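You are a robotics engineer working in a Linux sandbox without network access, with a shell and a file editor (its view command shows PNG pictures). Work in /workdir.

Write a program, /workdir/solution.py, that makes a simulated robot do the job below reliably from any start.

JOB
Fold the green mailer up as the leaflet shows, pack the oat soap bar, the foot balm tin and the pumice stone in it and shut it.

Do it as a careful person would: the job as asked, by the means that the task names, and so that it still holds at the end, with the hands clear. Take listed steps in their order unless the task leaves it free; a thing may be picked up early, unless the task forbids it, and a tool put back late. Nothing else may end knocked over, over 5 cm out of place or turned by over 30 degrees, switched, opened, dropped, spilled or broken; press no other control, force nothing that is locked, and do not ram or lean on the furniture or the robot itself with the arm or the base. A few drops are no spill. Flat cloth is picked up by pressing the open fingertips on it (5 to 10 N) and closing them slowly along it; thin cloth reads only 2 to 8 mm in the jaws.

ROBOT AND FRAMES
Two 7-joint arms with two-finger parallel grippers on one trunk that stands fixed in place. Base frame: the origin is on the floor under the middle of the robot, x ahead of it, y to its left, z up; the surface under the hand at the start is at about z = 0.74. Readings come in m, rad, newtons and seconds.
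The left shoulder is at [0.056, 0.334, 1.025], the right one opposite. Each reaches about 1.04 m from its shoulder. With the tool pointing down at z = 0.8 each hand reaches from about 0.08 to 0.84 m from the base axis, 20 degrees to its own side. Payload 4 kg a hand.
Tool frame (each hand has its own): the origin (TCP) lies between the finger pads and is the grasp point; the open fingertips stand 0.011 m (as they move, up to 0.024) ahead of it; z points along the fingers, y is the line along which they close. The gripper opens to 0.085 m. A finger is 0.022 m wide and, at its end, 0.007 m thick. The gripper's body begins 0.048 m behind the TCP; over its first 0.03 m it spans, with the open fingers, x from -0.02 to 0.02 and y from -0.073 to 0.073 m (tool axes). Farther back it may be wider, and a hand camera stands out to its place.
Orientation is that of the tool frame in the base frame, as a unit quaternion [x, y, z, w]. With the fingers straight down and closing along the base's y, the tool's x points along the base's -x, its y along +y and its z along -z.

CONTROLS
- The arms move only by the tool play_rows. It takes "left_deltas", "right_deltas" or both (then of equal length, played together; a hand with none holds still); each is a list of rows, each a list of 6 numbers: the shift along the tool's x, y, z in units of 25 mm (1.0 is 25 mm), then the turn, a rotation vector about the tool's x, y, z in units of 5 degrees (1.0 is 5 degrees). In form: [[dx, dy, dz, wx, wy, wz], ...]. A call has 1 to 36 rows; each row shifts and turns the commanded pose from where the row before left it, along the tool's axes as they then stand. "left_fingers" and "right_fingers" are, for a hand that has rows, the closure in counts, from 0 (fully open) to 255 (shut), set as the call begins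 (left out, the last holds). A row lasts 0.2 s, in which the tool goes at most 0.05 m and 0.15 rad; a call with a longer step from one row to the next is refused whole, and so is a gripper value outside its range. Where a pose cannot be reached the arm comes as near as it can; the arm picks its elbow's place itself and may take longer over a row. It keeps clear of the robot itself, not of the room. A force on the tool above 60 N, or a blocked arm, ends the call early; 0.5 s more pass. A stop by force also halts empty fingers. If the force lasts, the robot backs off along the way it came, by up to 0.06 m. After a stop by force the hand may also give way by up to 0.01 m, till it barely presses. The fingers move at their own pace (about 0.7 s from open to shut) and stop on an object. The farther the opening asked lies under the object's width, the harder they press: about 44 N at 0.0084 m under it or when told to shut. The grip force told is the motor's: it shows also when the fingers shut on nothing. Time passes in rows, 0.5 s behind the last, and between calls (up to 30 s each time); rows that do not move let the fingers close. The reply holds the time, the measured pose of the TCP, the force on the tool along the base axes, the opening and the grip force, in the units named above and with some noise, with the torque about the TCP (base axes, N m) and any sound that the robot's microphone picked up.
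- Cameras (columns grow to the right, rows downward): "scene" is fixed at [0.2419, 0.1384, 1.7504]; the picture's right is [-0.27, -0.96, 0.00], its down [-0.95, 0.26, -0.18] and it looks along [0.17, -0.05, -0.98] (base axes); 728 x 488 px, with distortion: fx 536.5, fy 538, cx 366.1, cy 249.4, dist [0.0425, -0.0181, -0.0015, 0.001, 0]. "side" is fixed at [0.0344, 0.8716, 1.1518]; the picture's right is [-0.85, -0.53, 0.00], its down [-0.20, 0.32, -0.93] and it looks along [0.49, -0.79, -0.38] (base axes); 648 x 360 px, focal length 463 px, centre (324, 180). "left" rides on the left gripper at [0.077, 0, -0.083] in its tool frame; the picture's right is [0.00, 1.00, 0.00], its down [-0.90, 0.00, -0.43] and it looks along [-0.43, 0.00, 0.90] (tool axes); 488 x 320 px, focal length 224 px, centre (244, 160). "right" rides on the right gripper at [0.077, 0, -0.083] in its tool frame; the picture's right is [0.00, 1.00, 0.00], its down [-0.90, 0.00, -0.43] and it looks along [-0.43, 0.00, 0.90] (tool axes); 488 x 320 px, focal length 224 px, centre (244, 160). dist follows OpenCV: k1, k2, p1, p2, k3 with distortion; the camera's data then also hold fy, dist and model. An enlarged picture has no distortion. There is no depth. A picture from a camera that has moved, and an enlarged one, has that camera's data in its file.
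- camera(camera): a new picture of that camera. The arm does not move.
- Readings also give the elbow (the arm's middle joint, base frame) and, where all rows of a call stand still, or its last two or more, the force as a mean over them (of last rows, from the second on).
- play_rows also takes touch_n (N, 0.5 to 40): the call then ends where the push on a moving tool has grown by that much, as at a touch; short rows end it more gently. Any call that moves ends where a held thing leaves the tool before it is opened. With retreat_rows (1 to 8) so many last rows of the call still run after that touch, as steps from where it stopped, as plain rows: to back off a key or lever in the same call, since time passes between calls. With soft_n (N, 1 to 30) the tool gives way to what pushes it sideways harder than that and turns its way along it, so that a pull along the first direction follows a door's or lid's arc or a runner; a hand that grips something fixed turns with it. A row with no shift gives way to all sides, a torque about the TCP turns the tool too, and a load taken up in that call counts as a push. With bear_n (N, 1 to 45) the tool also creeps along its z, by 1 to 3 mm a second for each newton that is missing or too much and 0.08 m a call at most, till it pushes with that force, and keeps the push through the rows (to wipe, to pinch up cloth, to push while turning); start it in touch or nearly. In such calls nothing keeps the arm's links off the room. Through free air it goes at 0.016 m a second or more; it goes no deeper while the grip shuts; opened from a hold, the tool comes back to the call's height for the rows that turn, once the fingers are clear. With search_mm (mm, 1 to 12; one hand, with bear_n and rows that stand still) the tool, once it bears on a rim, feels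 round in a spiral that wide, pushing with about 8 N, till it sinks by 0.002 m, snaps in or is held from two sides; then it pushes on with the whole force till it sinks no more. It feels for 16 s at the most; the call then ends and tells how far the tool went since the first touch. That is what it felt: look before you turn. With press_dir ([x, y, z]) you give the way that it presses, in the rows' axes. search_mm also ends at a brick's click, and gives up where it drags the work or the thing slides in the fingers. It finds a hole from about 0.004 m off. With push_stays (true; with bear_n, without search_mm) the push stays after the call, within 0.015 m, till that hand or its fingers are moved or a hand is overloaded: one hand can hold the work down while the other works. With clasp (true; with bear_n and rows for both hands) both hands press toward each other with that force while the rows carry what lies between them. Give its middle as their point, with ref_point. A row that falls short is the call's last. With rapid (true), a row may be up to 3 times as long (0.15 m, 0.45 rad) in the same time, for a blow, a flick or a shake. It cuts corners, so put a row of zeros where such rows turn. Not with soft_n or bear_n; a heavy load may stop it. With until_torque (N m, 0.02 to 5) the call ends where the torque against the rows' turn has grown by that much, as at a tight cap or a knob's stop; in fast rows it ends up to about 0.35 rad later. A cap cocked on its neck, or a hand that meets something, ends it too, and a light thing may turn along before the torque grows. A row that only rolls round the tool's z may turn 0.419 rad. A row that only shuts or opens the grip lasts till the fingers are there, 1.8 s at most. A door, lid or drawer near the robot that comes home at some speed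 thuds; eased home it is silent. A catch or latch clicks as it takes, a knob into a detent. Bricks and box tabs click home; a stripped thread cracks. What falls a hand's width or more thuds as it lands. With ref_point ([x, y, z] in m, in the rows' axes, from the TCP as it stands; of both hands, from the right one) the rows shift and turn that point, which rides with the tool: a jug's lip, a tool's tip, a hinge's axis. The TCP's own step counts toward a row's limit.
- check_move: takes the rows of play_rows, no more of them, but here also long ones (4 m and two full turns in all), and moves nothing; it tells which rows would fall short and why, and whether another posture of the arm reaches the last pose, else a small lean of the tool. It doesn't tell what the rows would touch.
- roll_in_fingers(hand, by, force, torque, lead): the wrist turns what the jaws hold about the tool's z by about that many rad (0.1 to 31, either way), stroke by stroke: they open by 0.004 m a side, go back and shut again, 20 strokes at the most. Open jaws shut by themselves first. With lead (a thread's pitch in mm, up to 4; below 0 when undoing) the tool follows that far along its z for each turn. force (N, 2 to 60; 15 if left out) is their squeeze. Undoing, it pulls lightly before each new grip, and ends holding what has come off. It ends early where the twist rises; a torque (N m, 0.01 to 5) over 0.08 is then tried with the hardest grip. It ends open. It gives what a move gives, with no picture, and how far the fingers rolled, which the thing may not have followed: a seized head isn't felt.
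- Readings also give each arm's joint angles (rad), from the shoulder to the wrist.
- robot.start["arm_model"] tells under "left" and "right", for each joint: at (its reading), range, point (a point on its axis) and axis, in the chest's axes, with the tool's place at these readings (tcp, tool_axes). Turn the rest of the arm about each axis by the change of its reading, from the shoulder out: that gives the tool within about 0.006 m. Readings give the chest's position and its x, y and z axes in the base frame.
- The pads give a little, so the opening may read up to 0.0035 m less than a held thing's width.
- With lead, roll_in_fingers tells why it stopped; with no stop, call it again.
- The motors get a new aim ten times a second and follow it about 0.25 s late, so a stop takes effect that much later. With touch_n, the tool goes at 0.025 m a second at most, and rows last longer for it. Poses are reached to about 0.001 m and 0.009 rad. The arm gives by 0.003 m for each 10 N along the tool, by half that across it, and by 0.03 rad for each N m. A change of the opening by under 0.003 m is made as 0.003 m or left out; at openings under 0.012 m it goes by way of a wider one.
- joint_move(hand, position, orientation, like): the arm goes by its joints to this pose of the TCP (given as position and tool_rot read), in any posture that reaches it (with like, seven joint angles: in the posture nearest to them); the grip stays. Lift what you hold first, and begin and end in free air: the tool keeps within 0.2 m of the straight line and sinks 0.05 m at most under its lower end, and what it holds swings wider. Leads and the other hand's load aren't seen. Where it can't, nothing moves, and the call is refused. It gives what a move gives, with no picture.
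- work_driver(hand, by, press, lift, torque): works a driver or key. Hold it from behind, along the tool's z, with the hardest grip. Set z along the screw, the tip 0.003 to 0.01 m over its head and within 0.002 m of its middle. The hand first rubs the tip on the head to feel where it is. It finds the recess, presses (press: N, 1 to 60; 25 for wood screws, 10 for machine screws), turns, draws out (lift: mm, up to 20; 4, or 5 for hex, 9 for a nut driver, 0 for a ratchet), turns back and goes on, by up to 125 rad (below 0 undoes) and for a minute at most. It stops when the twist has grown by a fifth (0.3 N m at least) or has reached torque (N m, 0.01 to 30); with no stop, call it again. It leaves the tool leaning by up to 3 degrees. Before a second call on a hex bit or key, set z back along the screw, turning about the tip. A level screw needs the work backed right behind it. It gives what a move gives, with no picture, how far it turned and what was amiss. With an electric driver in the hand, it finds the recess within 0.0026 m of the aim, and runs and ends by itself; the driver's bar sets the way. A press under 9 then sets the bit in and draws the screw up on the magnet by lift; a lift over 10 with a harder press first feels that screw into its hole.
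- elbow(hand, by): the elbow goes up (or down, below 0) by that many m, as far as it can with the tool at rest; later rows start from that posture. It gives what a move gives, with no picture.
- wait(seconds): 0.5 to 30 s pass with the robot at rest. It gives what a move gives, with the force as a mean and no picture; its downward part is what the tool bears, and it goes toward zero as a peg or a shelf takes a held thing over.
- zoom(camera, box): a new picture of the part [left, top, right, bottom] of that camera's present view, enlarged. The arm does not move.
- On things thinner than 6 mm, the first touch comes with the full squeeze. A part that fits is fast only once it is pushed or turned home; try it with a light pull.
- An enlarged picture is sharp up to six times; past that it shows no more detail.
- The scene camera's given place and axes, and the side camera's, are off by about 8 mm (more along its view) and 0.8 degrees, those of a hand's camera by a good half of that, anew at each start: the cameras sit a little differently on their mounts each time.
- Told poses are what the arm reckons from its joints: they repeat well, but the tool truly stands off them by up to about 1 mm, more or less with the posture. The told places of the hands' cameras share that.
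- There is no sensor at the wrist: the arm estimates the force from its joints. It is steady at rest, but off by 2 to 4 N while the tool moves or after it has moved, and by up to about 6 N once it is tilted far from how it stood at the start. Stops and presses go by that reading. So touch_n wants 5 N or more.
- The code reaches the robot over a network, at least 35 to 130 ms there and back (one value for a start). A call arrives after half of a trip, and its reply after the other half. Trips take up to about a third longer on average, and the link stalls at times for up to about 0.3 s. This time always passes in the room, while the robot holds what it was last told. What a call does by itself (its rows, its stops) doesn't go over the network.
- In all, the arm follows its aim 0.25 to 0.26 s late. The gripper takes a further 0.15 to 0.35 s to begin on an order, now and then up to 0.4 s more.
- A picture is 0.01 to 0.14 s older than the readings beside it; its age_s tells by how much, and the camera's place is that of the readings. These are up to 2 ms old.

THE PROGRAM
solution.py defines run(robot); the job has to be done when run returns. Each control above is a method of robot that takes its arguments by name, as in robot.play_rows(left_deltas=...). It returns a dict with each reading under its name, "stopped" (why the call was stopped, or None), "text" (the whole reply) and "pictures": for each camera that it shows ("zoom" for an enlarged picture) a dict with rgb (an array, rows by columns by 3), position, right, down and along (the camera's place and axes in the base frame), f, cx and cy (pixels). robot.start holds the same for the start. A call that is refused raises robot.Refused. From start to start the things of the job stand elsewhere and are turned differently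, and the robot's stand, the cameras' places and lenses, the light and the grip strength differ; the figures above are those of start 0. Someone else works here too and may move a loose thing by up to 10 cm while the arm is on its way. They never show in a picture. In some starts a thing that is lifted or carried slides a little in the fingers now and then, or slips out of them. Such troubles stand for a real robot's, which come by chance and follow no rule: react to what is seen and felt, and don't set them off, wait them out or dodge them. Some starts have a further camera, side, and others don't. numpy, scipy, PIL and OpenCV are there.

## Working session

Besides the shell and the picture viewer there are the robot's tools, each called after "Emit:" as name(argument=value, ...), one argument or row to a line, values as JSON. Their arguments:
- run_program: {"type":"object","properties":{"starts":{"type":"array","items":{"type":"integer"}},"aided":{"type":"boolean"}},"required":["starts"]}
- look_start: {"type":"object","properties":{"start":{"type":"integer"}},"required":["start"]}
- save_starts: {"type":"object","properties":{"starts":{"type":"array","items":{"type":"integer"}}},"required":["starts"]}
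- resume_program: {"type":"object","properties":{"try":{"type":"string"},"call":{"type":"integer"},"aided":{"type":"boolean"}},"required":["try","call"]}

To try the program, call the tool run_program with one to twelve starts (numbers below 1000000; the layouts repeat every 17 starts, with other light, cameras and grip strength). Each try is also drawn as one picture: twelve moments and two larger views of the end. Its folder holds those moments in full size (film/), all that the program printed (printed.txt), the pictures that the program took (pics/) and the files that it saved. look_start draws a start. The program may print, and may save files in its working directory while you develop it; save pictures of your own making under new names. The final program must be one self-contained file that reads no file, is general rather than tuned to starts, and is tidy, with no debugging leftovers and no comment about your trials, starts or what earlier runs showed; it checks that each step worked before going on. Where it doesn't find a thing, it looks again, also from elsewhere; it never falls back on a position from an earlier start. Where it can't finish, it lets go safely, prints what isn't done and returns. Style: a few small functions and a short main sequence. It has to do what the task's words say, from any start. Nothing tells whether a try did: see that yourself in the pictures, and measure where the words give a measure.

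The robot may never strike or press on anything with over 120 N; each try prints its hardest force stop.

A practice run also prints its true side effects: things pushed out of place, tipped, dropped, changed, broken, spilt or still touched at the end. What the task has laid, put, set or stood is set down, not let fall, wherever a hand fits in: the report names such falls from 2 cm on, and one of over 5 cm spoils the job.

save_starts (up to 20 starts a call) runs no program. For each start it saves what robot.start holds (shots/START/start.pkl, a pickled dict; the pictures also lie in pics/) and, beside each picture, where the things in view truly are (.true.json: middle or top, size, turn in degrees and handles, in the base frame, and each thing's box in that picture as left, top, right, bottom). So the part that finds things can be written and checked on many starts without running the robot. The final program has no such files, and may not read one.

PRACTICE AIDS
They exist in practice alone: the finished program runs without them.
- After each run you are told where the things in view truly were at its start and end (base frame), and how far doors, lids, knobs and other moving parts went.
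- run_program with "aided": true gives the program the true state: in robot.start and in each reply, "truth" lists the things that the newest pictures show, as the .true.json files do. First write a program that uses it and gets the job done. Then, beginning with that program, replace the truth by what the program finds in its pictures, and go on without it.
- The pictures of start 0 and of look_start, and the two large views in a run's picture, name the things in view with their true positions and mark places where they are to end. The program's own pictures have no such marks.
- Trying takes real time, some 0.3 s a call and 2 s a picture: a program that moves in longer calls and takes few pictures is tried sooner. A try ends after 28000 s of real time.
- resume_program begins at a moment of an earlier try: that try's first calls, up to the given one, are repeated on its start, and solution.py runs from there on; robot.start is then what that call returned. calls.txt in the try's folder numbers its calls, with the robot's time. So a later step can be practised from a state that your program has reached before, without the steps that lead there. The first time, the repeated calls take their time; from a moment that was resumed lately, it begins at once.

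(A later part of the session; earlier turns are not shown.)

Emit:
run_program(
  starts=[19,22,23,24,25,27],
  aided=true,
)

```text
start 19: the program ran to its end; ended at 422 s after 291 calls; force stops 0; side effects: gift mailer lid is still touched; picture: runs/038_start19/film.png
truly, at the start (base frame, m): green mailer middle [0.327, 0.173, 0.741], turned -98.0 degrees; oat soap bar middle [0.364, -0.155, 0.755], turned -71.0 degrees; green mailer inside top [0.331, 0.172, 0.743], turned -98.0 degrees; foot balm tin middle [0.437, -0.129, 0.754], turned -71.0 degrees; pumice stone middle [0.511, -0.103, 0.755], turned -71.0 degrees; gift tray middle [0.437, -0.129, 0.746], turned -71.0 degrees; green mailer left lid wing middle [0.504, 0.247, 0.741], turned to 0.0 degrees (shut 90.0, open 0.0); green mailer left back ear middle [0.423, 0.269, 0.741], turned to 0.0 degrees (shut 90.0, open 0.0); green mailer lid middle [0.49, 0.15, 0.741], turned to -0.0 degrees (shut 90.0, open 0.0); green mailer right lid wing middle [0.477, 0.053, 0.741], turned to 0.0 degrees (shut 90.0, open 0.0); green mailer left wall top middle [0.348, 0.321, 0.741], turned to 0.0 degrees (shut 90.0, open 0.0); green mailer back wall middle [0.41, 0.161, 0.741], turned to -0.0 degrees (shut 90.0, open 0.0); green mailer tuck flap middle [0.567, 0.14, 0.741], turned to -0.0 degrees (shut 90.0, open 0.0); green mailer left outer wall middle [0.343, 0.289, 0.741], turned to -0.0 degrees (shut 90.0, open 0.0); green mailer left inner wall middle [0.352, 0.353, 0.741], turned to 0.0 degrees (shut 90.0, open 0.0); green mailer right back ear middle [0.393, 0.054, 0.741], turned to 0.0 degrees (shut 90.0, open 0.0)
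truly, at the end (base frame, m): green mailer middle [0.453, 0.22, 0.741], turned -80.0 degrees; oat soap bar middle [0.467, 0.168, 0.754], turned 10.0 degrees; green mailer inside top [0.457, 0.22, 0.743], turned -80.0 degrees; foot balm tin middle [0.438, 0.219, 0.754], turned -61.0 degrees; pumice stone middle [0.447, 0.277, 0.754], turned 10.0 degrees; green mailer lid middle [0.46, 0.221, 0.823], turned to 62.9 degrees (shut 90.0, open 0.0); green mailer tuck flap middle [0.393, 0.208, 0.834], turned to 58.1 degrees (shut 90.0, open 0.0); green mailer left wall top middle [0.438, 0.303, 0.799], turned to 92.1 degrees (shut 90.0, open 0.0); green mailer left lid wing middle [0.436, 0.295, 0.805], turned to 90.2 degrees (shut 90.0, open 0.0); green mailer left outer wall middle [0.437, 0.307, 0.771], turned to 89.5 degrees (shut 90.0, open 0.0); green mailer right lid wing middle [0.465, 0.143, 0.805], turned to 88.2 degrees (shut 90.0, open 0.0); green mailer front wall middle [0.4, 0.21, 0.77], turned to 89.0 degrees (shut 90.0, open 0.0); green mailer left front ear middle [0.408, 0.298, 0.77], turned to 89.5 degrees (shut 90.0, open 0.0); green mailer left inner wall middle [0.439, 0.3, 0.771], turned to 87.1 degrees (shut 90.0, open 0.0); green mailer right wall top middle [0.469, 0.136, 0.799], turned to 92.2 degrees (shut 90.0, open 0.0); green mailer left back ear middle [0.468, 0.309, 0.769], turned to 89.5 degrees (shut 90.0, open 0.0)
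truly, parts that move: green mailer left lid wing turns from 90 (shut) to 0 (open) degrees: 0 at the start, -0.5 to 151.2 on the way, 90.2 at the end; green mailer left back ear turns from 90 (shut) to 0 (open) degrees: 0 at the start, 0 to 161.6 on the way, 89.5 at the end; green mailer lid turns from 90 (shut) to 0 (open) degrees: -0 at the start, -0 to 63.2 on the way, 62.9 at the end; green mailer right lid wing turns from 90 (shut) to 0 (open) degrees: 0 at the start, 0 to 121.5 on the way, 88.2 at the end; green mailer left wall top turns from 90 (shut) to 0 (open) degrees: 0 at the start, 0 to 99.2 on the way, 92.1 at the end; green mailer back wall turns from 90 (shut) to 0 (open) degrees: -0 at the start, -0 to 91.3 on the way, 91.3 at the end; green mailer tuck flap turns from 90 (shut) to 0 (open) degrees: -0 at the start, -0.4 to 111.1 on the way, 58.1 at the end; green mailer left outer wall turns from 90 (shut) to 0 (open) degrees: -0 at the start, -0 to 90.4 on the way, 89.5 at the end
FAILED in shut_lid at call 291: stopped in row 8 (right hand): the arm was blocked; the commanded pose is now the measured one

start 22: the program ran to its end; ended at 488 s after 308 calls; force stops 0; side effects: none; picture: runs/038_start22/film.png
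truly, at the start (base frame, m): green mailer middle [0.368, 0.102, 0.741], turned -68.0 degrees; oat soap bar middle [0.313, -0.208, 0.755], turned -98.0 degrees; green mailer inside top [0.372, 0.103, 0.743], turned -68.0 degrees; foot balm tin middle [0.391, -0.218, 0.754], turned -98.0 degrees; pumice stone middle [0.468, -0.228, 0.755], turned -98.0 degrees; green mailer lid middle [0.52, 0.164, 0.741], turned to -0.0 degrees (shut 90.0, open 0.0); green mailer back wall middle [0.445, 0.133, 0.741], turned to -0.0 degrees (shut 90.0, open 0.0); green mailer tuck flap middle [0.592, 0.193, 0.741], turned to -0.0 degrees (shut 90.0, open 0.0); green mailer right lid wing middle [0.558, 0.073, 0.741], turned to 0.0 degrees (shut 90.0, open 0.0); green mailer left lid wing middle [0.484, 0.255, 0.741], turned to 0.0 degrees (shut 90.0, open 0.0); green mailer right back ear middle [0.485, 0.032, 0.741], turned to 0.0 degrees (shut 90.0, open 0.0); green mailer left back ear middle [0.403, 0.233, 0.741], turned to 0.0 degrees (shut 90.0, open 0.0); green mailer right outer wall middle [0.412, -0.007, 0.741], turned to -0.0 degrees (shut 90.0, open 0.0); green mailer left outer wall middle [0.324, 0.21, 0.741], turned to -0.0 degrees (shut 90.0, open 0.0); green mailer right wall top middle [0.425, -0.037, 0.741], turned to 0.0 degrees (shut 90.0, open 0.0); gift tray middle [0.391, -0.218, 0.746], turned -98.0 degrees
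truly, at the end (base frame, m): green mailer middle [0.423, 0.2, 0.741], turned -84.0 degrees; oat soap bar middle [0.436, 0.149, 0.754], turned 7.0 degrees; green mailer inside top [0.427, 0.201, 0.743], turned -84.0 degrees; foot balm tin middle [0.407, 0.202, 0.754], turned -92.0 degrees; pumice stone middle [0.42, 0.257, 0.754], turned 7.0 degrees; green mailer tuck flap middle [0.374, 0.195, 0.802], turned to 100.6 degrees (shut 90.0, open 0.0); green mailer lid middle [0.427, 0.201, 0.814], turned to 74.3 degrees (shut 90.0, open 0.0); green mailer right wall top middle [0.433, 0.116, 0.799], turned to 92.7 degrees (shut 90.0, open 0.0); green mailer right lid wing middle [0.429, 0.123, 0.793], turned to 88.5 degrees (shut 90.0, open 0.0); green mailer front wall middle [0.369, 0.195, 0.77], turned to 89.3 degrees (shut 90.0, open 0.0); green mailer left wall top middle [0.414, 0.285, 0.799], turned to 92.0 degrees (shut 90.0, open 0.0); green mailer left outer wall middle [0.414, 0.288, 0.771], turned to 89.5 degrees (shut 90.0, open 0.0); green mailer right front ear middle [0.402, 0.113, 0.769], turned to 89.5 degrees (shut 90.0, open 0.0); green mailer left front ear middle [0.384, 0.282, 0.769], turned to 89.5 degrees (shut 90.0, open 0.0); green mailer left lid wing middle [0.412, 0.276, 0.793], turned to 92.3 degrees (shut 90.0, open 0.0); green mailer left inner wall middle [0.415, 0.281, 0.771], turned to 87.3 degrees (shut 90.0, open 0.0)
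truly, parts that move: green mailer lid turns from 90 (shut) to 0 (open) degrees: -0 at the start, -0 to 74.8 on the way, 74.3 at the end; green mailer back wall turns from 90 (shut) to 0 (open) degrees: -0 at the start, -0 to 91.3 on the way, 90.2 at the end; green mailer tuck flap turns from 90 (shut) to 0 (open) degrees: -0 at the start, -1.5 to 111.8 on the way, 100.6 at the end; green mailer right lid wing turns from 90 (shut) to 0 (open) degrees: 0 at the start, 0 to 132.2 on the way, 88.5 at the end; green mailer left lid wing turns from 90 (shut) to 0 (open) degrees: 0 at the start, -0.7 to 154.4 on the way, 92.3 at the end; green mailer right back ear turns from 90 (shut) to 0 (open) degrees: 0 at the start, 0 to 160 on the way, 89.5 at the end; green mailer left back ear turns from 90 (shut) to 0 (open) degrees: 0 at the start, 0 to 160 on the way, 89.5 at the end; green mailer right outer wall turns from 90 (shut) to 0 (open) degrees: -0 at the start, -0 to 90.5 on the way, 89.5 at the end
FAILED in shut_lid at call 308: the lid does not stay shut with its flap inside

start 23: the program ran to its end; ended at 387 s after 256 calls; force stops 0; side effects: gift mailer lid is still touched; gift mailer left dust is still touched; picture: runs/038_start23/film.png
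truly, at the start (base frame, m): green mailer middle [0.388, 0.148, 0.741], turned -100.0 degrees; oat soap bar middle [0.516, -0.154, 0.755], turned 95.0 degrees; green mailer inside top [0.392, 0.147, 0.743], turned -100.0 degrees; foot balm tin middle [0.438, -0.16, 0.754], turned 95.0 degrees; pumice stone middle [0.36, -0.166, 0.755], turned 95.0 degrees; gift tray middle [0.438, -0.16, 0.746], turned 95.0 degrees; green mailer back wall middle [0.47, 0.133, 0.741], turned to -0.0 degrees (shut 90.0, open 0.0); green mailer right lid wing middle [0.533, 0.022, 0.741], turned to 0.0 degrees (shut 90.0, open 0.0); green mailer left outer wall middle [0.409, 0.264, 0.741], turned to -0.0 degrees (shut 90.0, open 0.0); green mailer right inner wall middle [0.355, -0.031, 0.741], turned to 0.0 degrees (shut 90.0, open 0.0); green mailer left back ear middle [0.488, 0.24, 0.741], turned to 0.0 degrees (shut 90.0, open 0.0); green mailer right back ear middle [0.449, 0.026, 0.741], turned to 0.0 degrees (shut 90.0, open 0.0); green mailer left wall top middle [0.415, 0.295, 0.741], turned to 0.0 degrees (shut 90.0, open 0.0); green mailer front wall middle [0.307, 0.163, 0.741], turned to 0.0 degrees (shut 90.0, open 0.0); green mailer left front ear middle [0.327, 0.27, 0.741], turned to -0.0 degrees (shut 90.0, open 0.0); green mailer right wall top middle [0.361, 0.001, 0.741], turned to 0.0 degrees (shut 90.0, open 0.0)
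truly, at the end (base frame, m): green mailer middle [0.44, 0.211, 0.742], turned -90.0 degrees; oat soap bar middle [0.437, 0.163, 0.755], turned 178.0 degrees; green mailer inside top [0.444, 0.211, 0.743], turned -90.0 degrees; foot balm tin middle [0.423, 0.217, 0.754], turned 93.0 degrees; pumice stone middle [0.448, 0.269, 0.754], turned 179.0 degrees; green mailer left lid wing middle [0.495, 0.309, 0.853], turned to 0.7 degrees (shut 90.0, open 0.0); green mailer lid middle [0.495, 0.211, 0.852], turned to 0.9 degrees (shut 90.0, open 0.0); green mailer left wall top middle [0.44, 0.296, 0.8], turned to 89.2 degrees (shut 90.0, open 0.0); green mailer tuck flap middle [0.474, 0.211, 0.919], turned to 55.0 degrees (shut 90.0, open 0.0); green mailer right lid wing middle [0.491, 0.113, 0.853], turned to 10.0 degrees (shut 90.0, open 0.0); green mailer left back ear middle [0.471, 0.296, 0.77], turned to 89.5 degrees (shut 90.0, open 0.0); green mailer left inner wall middle [0.44, 0.292, 0.771], turned to 90.1 degrees (shut 90.0, open 0.0); green mailer left outer wall middle [0.44, 0.299, 0.771], turned to 89.5 degrees (shut 90.0, open 0.0); green mailer back wall middle [0.495, 0.211, 0.771], turned to 89.1 degrees (shut 90.0, open 0.0); green mailer left front ear middle [0.409, 0.296, 0.769], turned to 89.5 degrees (shut 90.0, open 0.0); green mailer right wall top middle [0.44, 0.125, 0.799], turned to 92.8 degrees (shut 90.0, open 0.0)
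truly, parts that move: green mailer back wall turns from 90 (shut) to 0 (open) degrees: -0 at the start, -0 to 89.3 on the way, 89.1 at the end; green mailer right lid wing turns from 90 (shut) to 0 (open) degrees: 0 at the start, 0 to 17.5 on the way, 10 at the end; green mailer left outer wall turns from 90 (shut) to 0 (open) degrees: -0 at the start, -0 to 90.4 on the way, 89.5 at the end; green mailer right inner wall turns from 90 (shut) to 0 (open) degrees: 0 at the start, 0 to 102.2 on the way, 86.4 at the end; green mailer left back ear turns from 90 (shut) to 0 (open) degrees: 0 at the start, 0 to 160.7 on the way, 89.5 at the end; green mailer right back ear turns from 90 (shut) to 0 (open) degrees: 0 at the start, 0 to 160.9 on the way, 89.5 at the end; green mailer left wall top turns from 90 (shut) to 0 (open) degrees: 0 at the start, -0.1 to 99.2 on the way, 89.2 at the end; green mailer front wall turns from 90 (shut) to 0 (open) degrees: 0 at the start, 0 to 92.5 on the way, 89.4 at the end
FAILED in fold_wings at call 256: the right wing is not folded

start 24: the program ran to its end; ended at 450 s after 302 calls; force stops 0; side effects: none; picture: runs/038_start24/film.png
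truly, at the start (base frame, m): green mailer middle [0.377, 0.326, 0.741], turned -72.0 degrees; oat soap bar middle [0.405, -0.039, 0.755], turned -89.0 degrees; green mailer inside top [0.381, 0.327, 0.743], turned -72.0 degrees; foot balm tin middle [0.483, -0.038, 0.754], turned -89.0 degrees; pumice stone middle [0.561, -0.037, 0.755], turned -89.0 degrees; gift tray middle [0.483, -0.038, 0.746], turned -89.0 degrees; green mailer left lid wing middle [0.504, 0.471, 0.741], turned to 0.0 degrees (shut 90.0, open 0.0); green mailer left back ear middle [0.421, 0.455, 0.741], turned to 0.0 degrees (shut 90.0, open 0.0); green mailer lid middle [0.534, 0.377, 0.741], turned to -0.0 degrees (shut 90.0, open 0.0); green mailer tuck flap middle [0.607, 0.401, 0.741], turned to -0.0 degrees (shut 90.0, open 0.0); green mailer left inner wall middle [0.321, 0.498, 0.741], turned to 0.0 degrees (shut 90.0, open 0.0); green mailer left wall top middle [0.331, 0.468, 0.741], turned to 0.0 degrees (shut 90.0, open 0.0); green mailer left outer wall middle [0.341, 0.438, 0.741], turned to -0.0 degrees (shut 90.0, open 0.0); green mailer back wall middle [0.456, 0.352, 0.741], turned to -0.0 degrees (shut 90.0, open 0.0); green mailer right inner wall middle [0.434, 0.153, 0.741], turned to 0.0 degrees (shut 90.0, open 0.0); green mailer right wall top middle [0.424, 0.184, 0.741], turned to 0.0 degrees (shut 90.0, open 0.0)
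truly, at the end (base frame, m): green mailer middle [0.475, 0.197, 0.741], turned -79.0 degrees; oat soap bar middle [0.491, 0.148, 0.754], turned 10.0 degrees; green mailer inside top [0.479, 0.198, 0.743], turned -79.0 degrees; foot balm tin middle [0.461, 0.198, 0.754], turned -78.0 degrees; pumice stone middle [0.466, 0.256, 0.754], turned 10.0 degrees; green mailer tuck flap middle [0.426, 0.188, 0.802], turned to 100.5 degrees (shut 90.0, open 0.0); green mailer lid middle [0.478, 0.198, 0.814], turned to 74.3 degrees (shut 90.0, open 0.0); green mailer right wall top middle [0.49, 0.113, 0.799], turned to 92.9 degrees (shut 90.0, open 0.0); green mailer right lid wing middle [0.486, 0.12, 0.793], turned to 88.5 degrees (shut 90.0, open 0.0); green mailer front wall middle [0.421, 0.187, 0.77], turned to 89.3 degrees (shut 90.0, open 0.0); green mailer left wall top middle [0.459, 0.281, 0.8], turned to 86.1 degrees (shut 90.0, open 0.0); green mailer left outer wall middle [0.459, 0.284, 0.771], turned to 89.5 degrees (shut 90.0, open 0.0); green mailer right front ear middle [0.46, 0.108, 0.769], turned to 89.5 degrees (shut 90.0, open 0.0); green mailer left lid wing middle [0.458, 0.272, 0.793], turned to 89.9 degrees (shut 90.0, open 0.0); green mailer left front ear middle [0.429, 0.275, 0.769], turned to 89.5 degrees (shut 90.0, open 0.0); green mailer left inner wall middle [0.46, 0.277, 0.771], turned to 93.2 degrees (shut 90.0, open 0.0)
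truly, parts that move: green mailer left lid wing turns from 90 (shut) to 0 (open) degrees: 0 at the start, -0.5 to 151.6 on the way, 89.9 at the end; green mailer left back ear turns from 90 (shut) to 0 (open) degrees: 0 at the start, 0 to 167 on the way, 89.5 at the end; green mailer lid turns from 90 (shut) to 0 (open) degrees: -0 at the start, -0 to 74.8 on the way, 74.3 at the end; green mailer tuck flap turns from 90 (shut) to 0 (open) degrees: -0 at the start, -0.9 to 113.2 on the way, 100.5 at the end; green mailer left inner wall turns from 90 (shut) to 0 (open) degrees: 0 at the start, 0 to 108.9 on the way, 93.2 at the end; green mailer left wall top turns from 90 (shut) to 0 (open) degrees: 0 at the start, 0 to 99.2 on the way, 86.1 at the end; green mailer left outer wall turns from 90 (shut) to 0 (open) degrees: -0 at the start, -0 to 90.4 on the way, 89.5 at the end; green mailer back wall turns from 90 (shut) to 0 (open) degrees: -0 at the start, -0 to 91.3 on the way, 90.1 at the end
FAILED in shut_lid at call 302: the lid does not stay shut with its flap inside

start 25: the program ran to its end; ended at 458 s after 305 calls; force stops 0; side effects: none; picture: runs/038_start25/film.png
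truly, at the start (base frame, m): green mailer middle [0.476, 0.163, 0.741], turned -70.0 degrees; oat soap bar middle [0.563, -0.139, 0.755], turned 87.0 degrees; green mailer inside top [0.479, 0.164, 0.743], turned -70.0 degrees; foot balm tin middle [0.485, -0.135, 0.754], turned 87.0 degrees; pumice stone middle [0.407, -0.132, 0.755], turned 87.0 degrees; green mailer back wall middle [0.554, 0.191, 0.741], turned to -0.0 degrees (shut 90.0, open 0.0); green mailer left back ear middle [0.515, 0.293, 0.741], turned to 0.0 degrees (shut 90.0, open 0.0); green mailer left outer wall middle [0.436, 0.274, 0.741], turned to -0.0 degrees (shut 90.0, open 0.0); green mailer left wall top middle [0.425, 0.304, 0.741], turned to 0.0 degrees (shut 90.0, open 0.0); green mailer front wall middle [0.398, 0.135, 0.741], turned to 0.0 degrees (shut 90.0, open 0.0); green mailer lid middle [0.63, 0.219, 0.741], turned to -0.0 degrees (shut 90.0, open 0.0); green mailer left front ear middle [0.362, 0.237, 0.741], turned to -0.0 degrees (shut 90.0, open 0.0); green mailer left lid wing middle [0.597, 0.312, 0.741], turned to 0.0 degrees (shut 90.0, open 0.0); green mailer left inner wall middle [0.414, 0.334, 0.741], turned to 0.0 degrees (shut 90.0, open 0.0); green mailer right back ear middle [0.589, 0.089, 0.741], turned to 0.0 degrees (shut 90.0, open 0.0); green mailer right outer wall middle [0.516, 0.053, 0.741], turned to -0.0 degrees (shut 90.0, open 0.0)
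truly, at the end (base frame, m): green mailer middle [0.546, 0.263, 0.741], turned -87.0 degrees; oat soap bar middle [0.551, 0.205, 0.754], turned -177.0 degrees; green mailer inside top [0.55, 0.263, 0.743], turned -87.0 degrees; foot balm tin middle [0.532, 0.265, 0.754], turned 90.0 degrees; pumice stone middle [0.554, 0.32, 0.754], turned 179.0 degrees; green mailer tuck flap middle [0.5, 0.26, 0.867], turned to 57.5 degrees (shut 90.0, open 0.0); green mailer left front ear middle [0.51, 0.346, 0.769], turned to 89.5 degrees (shut 90.0, open 0.0); green mailer right lid wing middle [0.551, 0.185, 0.821], turned to 87.7 degrees (shut 90.0, open 0.0); green mailer left wall top middle [0.541, 0.348, 0.8], turned to 90.3 degrees (shut 90.0, open 0.0); green mailer left lid wing middle [0.542, 0.338, 0.821], turned to 94.6 degrees (shut 90.0, open 0.0); green mailer left outer wall middle [0.541, 0.351, 0.771], turned to 89.5 degrees (shut 90.0, open 0.0); green mailer left inner wall middle [0.541, 0.344, 0.771], turned to 89.0 degrees (shut 90.0, open 0.0); green mailer right wall top middle [0.551, 0.177, 0.8], turned to 90.2 degrees (shut 90.0, open 0.0); green mailer lid middle [0.562, 0.263, 0.836], turned to 45.2 degrees (shut 90.0, open 0.0); green mailer right front ear middle [0.52, 0.176, 0.769], turned to 89.5 degrees (shut 90.0, open 0.0); green mailer front wall middle [0.492, 0.259, 0.77], turned to 89.4 degrees (shut 90.0, open 0.0)
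truly, parts that move: green mailer back wall turns from 90 (shut) to 0 (open) degrees: -0 at the start, -0 to 91.3 on the way, 91.3 at the end; green mailer left back ear turns from 90 (shut) to 0 (open) degrees: 0 at the start, 0 to 160.2 on the way, 89.5 at the end; green mailer left outer wall turns from 90 (shut) to 0 (open) degrees: -0 at the start, -0 to 90.4 on the way, 89.5 at the end; green mailer left wall top turns from 90 (shut) to 0 (open) degrees: 0 at the start, 0 to 99.2 on the way, 90.3 at the end; green mailer front wall turns from 90 (shut) to 0 (open) degrees: 0 at the start, 0 to 92.5 on the way, 89.4 at the end; green mailer lid turns from 90 (shut) to 0 (open) degrees: -0 at the start, -0 to 72.9 on the way, 45.2 at the end; green mailer left front ear turns from 90 (shut) to 0 (open) degrees: -0 at the start, -0 to 164 on the way, 89.5 at the end; green mailer left lid wing turns from 90 (shut) to 0 (open) degrees: 0 at the start, -0.3 to 158.7 on the way, 94.6 at the end
FAILED in shut_lid at call 305: the lid does not stay shut with its flap inside

start 27: the program ran to its end; ended at 518 s after 334 calls; force stops 0; side effects: none; picture: runs/038_start27/film.png
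truly, at the start (base frame, m): green mailer middle [0.489, 0.269, 0.741], turned -62.0 degrees; oat soap bar middle [0.441, -0.128, 0.755], turned -91.0 degrees; green mailer inside top [0.492, 0.271, 0.743], turned -62.0 degrees; foot balm tin middle [0.519, -0.128, 0.754], turned -91.0 degrees; pumice stone middle [0.597, -0.129, 0.755], turned -91.0 degrees; green mailer front wall middle [0.416, 0.23, 0.741], turned to 0.0 degrees (shut 90.0, open 0.0); green mailer right outer wall middle [0.544, 0.166, 0.741], turned to -0.0 degrees (shut 90.0, open 0.0); green mailer right front ear middle [0.468, 0.135, 0.741], turned to -0.0 degrees (shut 90.0, open 0.0); green mailer back wall middle [0.562, 0.308, 0.741], turned to -0.0 degrees (shut 90.0, open 0.0); green mailer right wall top middle [0.56, 0.137, 0.741], turned to 0.0 degrees (shut 90.0, open 0.0); green mailer right back ear middle [0.612, 0.212, 0.741], turned to 0.0 degrees (shut 90.0, open 0.0); green mailer left outer wall middle [0.433, 0.372, 0.741], turned to -0.0 degrees (shut 90.0, open 0.0); green mailer right inner wall middle [0.575, 0.109, 0.741], turned to 0.0 degrees (shut 90.0, open 0.0); green mailer left front ear middle [0.365, 0.326, 0.741], turned to -0.0 degrees (shut 90.0, open 0.0); green mailer left back ear middle [0.509, 0.403, 0.741], turned to 0.0 degrees (shut 90.0, open 0.0); green mailer left wall top middle [0.417, 0.401, 0.741], turned to 0.0 degrees (shut 90.0, open 0.0)
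truly, at the end (base frame, m): green mailer middle [0.452, 0.192, 0.741], turned -80.0 degrees; oat soap bar middle [0.462, 0.142, 0.754], turned 9.0 degrees; green mailer inside top [0.456, 0.193, 0.743], turned -80.0 degrees; foot balm tin middle [0.434, 0.197, 0.754], turned -82.0 degrees; pumice stone middle [0.442, 0.25, 0.754], turned 10.0 degrees; green mailer tuck flap middle [0.403, 0.183, 0.802], turned to 100.8 degrees (shut 90.0, open 0.0); green mailer lid middle [0.455, 0.192, 0.814], turned to 74.1 degrees (shut 90.0, open 0.0); green mailer right wall top middle [0.467, 0.108, 0.799], turned to 92.7 degrees (shut 90.0, open 0.0); green mailer right lid wing middle [0.462, 0.115, 0.793], turned to 88.5 degrees (shut 90.0, open 0.0); green mailer front wall middle [0.398, 0.182, 0.77], turned to 89.4 degrees (shut 90.0, open 0.0); green mailer left wall top middle [0.437, 0.276, 0.8], turned to 88.6 degrees (shut 90.0, open 0.0); green mailer right front ear middle [0.436, 0.103, 0.769], turned to 89.5 degrees (shut 90.0, open 0.0); green mailer left outer wall middle [0.436, 0.279, 0.771], turned to 89.5 degrees (shut 90.0, open 0.0); green mailer left lid wing middle [0.435, 0.268, 0.793], turned to 88.5 degrees (shut 90.0, open 0.0); green mailer right inner wall middle [0.466, 0.112, 0.771], turned to 86.6 degrees (shut 90.0, open 0.0); green mailer left front ear middle [0.407, 0.27, 0.769], turned to 89.5 degrees (shut 90.0, open 0.0)
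truly, parts that move: green mailer front wall turns from 90 (shut) to 0 (open) degrees: 0 at the start, 0 to 89.9 on the way, 89.4 at the end; green mailer right outer wall turns from 90 (shut) to 0 (open) degrees: -0 at the start, -0 to 90.5 on the way, 89.5 at the end; green mailer right front ear turns from 90 (shut) to 0 (open) degrees: -0 at the start, -0 to 161.2 on the way, 89.5 at the end; green mailer back wall turns from 90 (shut) to 0 (open) degrees: -0 at the start, -0 to 91.3 on the way, 90.3 at the end; green mailer right wall top turns from 90 (shut) to 0 (open) degrees: 0 at the start, 0 to 99.4 on the way, 92.7 at the end; green mailer right back ear turns from 90 (shut) to 0 (open) degrees: 0 at the start, 0 to 161.6 on the way, 89.5 at the end; green mailer left outer wall turns from 90 (shut) to 0 (open) degrees: -0 at the start, -0 to 90.4 on the way, 89.5 at the end; green mailer right inner wall turns from 90 (shut) to 0 (open) degrees: 0 at the start, 0 to 100.5 on the way, 86.6 at the end
FAILED in shut_lid at call 334: the lid does not stay shut with its flap inside
```

```bash
cd /workdir; python3 dev/sum.py 038
```

```text
038_start19 surv6/3 su8/17 rb9/15 rf12/22 fre8/23 fle8/13 sw9/7 rlw17/8 rrw17/4 fb14/29 hl3/4 pack42/3 bt4/4 fw20/4 ti9/16 sl4/5 | FAILED in shut_lid at call 291: stopped in row 8 (right hand): the arm was blocked; the commanded po
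     [160]left-tool; [269]reach; [291]stopped in row 8 (right hand): the arm was blocked; th
038_start22 surv6/2 su8/19 rb9/16 rf12/20 fre8/24 fle8/13 sw9/7 rlw17/7 rrw19/7 fb14/28 hl3/5 pack42/3 bt4/4 fw21/7 ti9/4 sl12/41 | FAILED in shut_lid at call 308: the lid does not stay shut with its flap inside
     [252]left-tool; [272]reach
038_start23 surv6/2 su8/18 rb9/18 rf12/21 fre8/23 fle8/12 sw9/8 rlw17/5 rrw19/4 fb14/26 hl3/4 pack42/4 bt4/5 fw7/5 | FAILED in fold_wings at call 256: the right wing is not folded
     
038_start24 surv6/4 su4/20 rb9/17 rf15/24 fre8/24 fle8/12 sw9/10 rlw17/7 rrw16/6 fb14/27 hl3/7 pack42/4 bt4/6 fw20/7 ti10/7 sl12/45 | FAILED in shut_lid at call 302: the lid does not stay shut with its flap inside
     [265]reach; [271]left-tool
038_start25 surv6/3 su8/17 rb9/15 rf12/23 fre8/27 fle8/14 sw9/7 rlw15/7 rrw19/6 fb14/28 hl3/4 pack42/5 bt4/5 fw20/7 ti9/14 sl12/55 | FAILED in shut_lid at call 305: the lid does not stay shut with its flap inside
     [71] err 2.5,-3.1,0.4 q0.98 0.2s; [136]left-tool
038_start27 surv6/2 su8/18 rb9/19 rf12/19 fre8/23 fle8/16 sw9/7 rlw17/8 rrw16/5 fb14/27 hl3/6 pack55/10 bt4/6 fw20/5 ti9/6 sl12/45 | FAILED in shut_lid at call 334: the lid does not stay shut with its flap inside
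     [186]pumice:None; [188]pumice:None; [191]pumice:None; [213]oat:None; [215]oat:71,-258,-89; [217]oat:None; [219]oat:None; [221]oat:None; [224]oat:None; [246]foot:None; [248]foot:None; [251]foot:None; [262]stopped in row 6 (right hand): the force on the tool c; [298]reach
```

```bash
cd /workdir; cat > dev/lq.sh <<'EOF'
#!/bin/bash
# lq.sh RUN FROM TO: terse log between two patterns
sed -n "/$2/,/${3:-^ZZZ}/p" /workdir/runs/$1/log.txt | grep -v ELBOW | sed -E 's/ [a-z_]+:([0-9]+) / /; s/^\[([0-9]+)\] [0-9]+s/\1/; s/ \| box/ |/; s/ (L|R)(fe|be|i|o|t)=[0-9]+//g; s/ (back|front)=(8[89]|9[01])//g' | cut -c1-${W:-150}
EOF
chmod +x dev/lq.sh; dev/lq.sh 038_start19 '^== tuck_in'; dev/lq.sh 038_start25 '^== tuck_in' | head -24; dev/lq.sh 038_start23 '^== bend_tuck'
```

```text
== tuck_in
275 |l [-59,-6,103] F[1,1,0] g15/2 |r [68,-8,103] F[3,0,0] g17/1 | 444,212,-90 Lw=151 lid=46 Rw=114
276 |r [71,-7,104] F[1,-1,0] g24/0 | 444,212,-90 Lw=151 lid=46 Rw=102
277 |r [142,-7,104] F[-1,1,-2] g24/0 | 444,212,-90 Lw=151 lid=46 Rw=88 tuck=48
278 |r [136,-56,171] F[0,-1,0] g0/28 | 444,212,-90 Lw=151 lid=46 Rw=88 tuck=48
279 |r [41,-51,196] F[1,0,0] g0/28 | 444,212,-90 Lw=151 lid=46 Rw=88 tuck=48
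   LOOK[281] err 0.5,0.9,0.2 q0.82 0.1s lid=48/46 tuck=44/48
282 |r [-44,-58,158] F[0,-1,0] g0/27 | 444,212,-90 Lw=151 lid=46 Rw=88 tuck=48
283 |r [-44,-49,99] F[-2,-5,1] g0/27 | 447,212,-89 Lw=150 lid=46 Rw=88 tuck=107
284 |l [-60,-12,89] F[3,11,11] g17/9 |r [-41,-56,75] F[0,-5,4] g0/28 | 455,219,-80 Lw=149 lid=60 Rw=88 tuck=103
285 |r [31,-41,151] F[1,-1,-1] g0/27 | 455,220,-80 front=86 Lw=149 lid=61 Rw=88 tuck=100
   LOOK[287] err 1.9,0.5,0.3 q0.88 0.3s lid=61/61 tuck=96/100
== shut_lid
288 |r [-15,-19,108] F[-2,1,4] g0/27 | 455,220,-80 front=85 Lw=149 lid=61 Rw=88 tuck=98
289 |l [-62,-14,86] F[2,1,-3] g24/1 | 453,219,-80 front=87 Lw=132 lid=61 Rw=88 tuck=99
290 |l [-143,-14,86] F[4,3,-1] g24/0 | 453,219,-80 front=87 Lw=90 lid=61 Rw=88 tuck=99
291 |r [-15,-11,104] F[0,0,0] g0/27 | 453,220,-80 Lw=90 lid=63 Rw=88 tuck=58
    > stopped in row 8 (right hand): the arm was blocked; the commanded pose is now the measured one
FAILED in shut_lid at call 291: stopped in row 8 (right hand): the arm was blocked; the commanded pose is now the measured one
== tuck_in
274 |l [-59,-6,104] F[-1,-1,2] g13/2 |r [68,-7,104] F[4,0,2] g16/1 | 466,214,-89 Lw=158 lid=46 Rw=105
275 |r [70,-7,105] F[4,-4,0] g24/0 | 465,214,-89 Lw=159 lid=47 Rw=96
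276 |r [142,-7,104] F[4,-2,2] g24/0 | 465,213,-89 Lw=158 lid=47 Rw=88 tuck=45
277 |r [136,-56,172] F[2,-1,-2] g0/22 | 465,213,-89 Lw=158 lid=47 Rw=88 tuck=45
278 |r [41,-51,196] F[1,-1,0] g0/22 | 465,213,-89 Lw=158 lid=47 Rw=88 tuck=45
   LOOK[281] err 1.8,0.3,-0.5 q0.78 0.2s lid=49/47 tuck=41/45
282 |r [-44,-58,159] F[1,-1,0] g0/22 | 465,213,-89 Lw=158 lid=47 Rw=88 tuck=45
283 |r [-44,-50,100] F[3,-6,-2] g0/22 | 467,213,-89 Lw=158 lid=46 Rw=88 tuck=105
284 |l [-59,-12,88] F[3,6,12] g17/8 |r [-41,-57,75] F[0,-5,5] g0/21 | 475,222,-79 Lw=154 lid=60 Rw=88 tuck=103
285 |r [31,-41,152] F[2,0,1] g0/23 | 474,222,-79 front=87 Lw=154 lid=61 Rw=88 tuck=100
   LOOK[287] err 2.7,-0.3,0.4 q0.88 0.3s lid=61/61 tuck=98/100
== shut_lid
288 |r [-15,-20,108] F[4,1,9] g0/22 | 474,222,-79 front=85 Lw=154 lid=61 Rw=88 tuck=98
289 |l [-61,-15,86] F[1,-2,-2] g24/1 | 473,222,-78 front=86 Lw=134 lid=61 Rw=88 tuck=99
290 |l [-141,-15,87] F[2,-4,-1] g24/0 | 473,222,-78 front=86 Lw=95 lid=61 Rw=88 tuck=98
291 |r [-15,-16,105] F[10,8,53] g0/20 | 473,222,-78 front=84 Lw=95 lid=70 Rw=88 tuck=86
292 |r [-15,-23,107] F[5,6,20] g0/22 | 472,222,-78 TILT3 front=84 Lw=95 lid=68 Rw=88 tuck=89
293 |l [-201,-15,87] F[1,-3,-1] g24/0 |r [31,-61,152] F[0,-1,-3] g0/22 | 457,207,-77 Lw=95 lid=40 Rw=87 tuck=58
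   LOOK[295] err 1.2,0.3,0.1 q0.77 0.2s lid=42/40 tuck=112/58
296 |r [-14,-29,61] F[-1,-3,2] g0/22 | 499,233,-81 Lw=95 lid=73 Rw=88 tuck=76
297 |r [-14,-30,89] F[2,-1,-1] g0/23 | 499,233,-81 Lw=95 lid=60 Rw=88 tuck=68
298 |l [-201,-15,87] F[0,-2,0] g24/0 |r [31,-61,151] F[1,1,0] g0/22 | 499,233,-81 Lw=95 lid=45 Rw=88 tuck=58
   LOOK[300] err 1.3,-0.3,0.7 q0.90 0.3s lid=74/45 tuck=115/58
== bend_tuck
240 |r [2,82,205] F[0,1,0] g0/16 | 441,210,-89 lid=2
241 |r [-10,13,154] F[2,1,5] g0/16 | 438,214,-93 Lw=3 lid=2 tuck=111
242 |r [62,-1,242] F[1,0,-1] g0/16 | 441,211,-90 lid=1 tuck=55
243 |r [170,29,202] F[0,-2,0] g0/17 | 441,210,-90 lid=1 tuck=55
   LOOK[246] err -0.8,0.2,-0.4 q0.99 0.2s lid=0/1 tuck=54/55
== fold_wings
247 |r [151,96,134] F[1,0,-2] g36/0 | 441,210,-89 lid=1 tuck=55
249 |r [113,90,128] F[0,0,0] g36/0 | 441,210,-89 lid=1 tuck=55
250 |r [69,52,134] F[4,2,-2] g36/0 | 427,224,-101 Lw=11 Rw=12 tuck=55
251 |r [68,48,134] F[1,1,-2] g16/0 | 429,221,-100 Lw=10 Rw=11 tuck=55
252 |r [75,48,135] F[-2,2,0] g26/0 | 428,220,-100 Lw=10 Rw=11 tuck=55
253 |r [123,47,134] F[-1,2,0] g26/0 | 436,214,-93 Lw=4 Rw=18 tuck=55
254 |r [122,22,194] F[0,-1,-1] g32/0 | 440,211,-90 Rw=10 tuck=55
   LOOK[256] err 0.2,1.4,-0.9 q0.83 0.3s Rw=1/10 lid=1/1 tuck=54/55
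FAILED in fold_wings at call 256: the right wing is not folded
```

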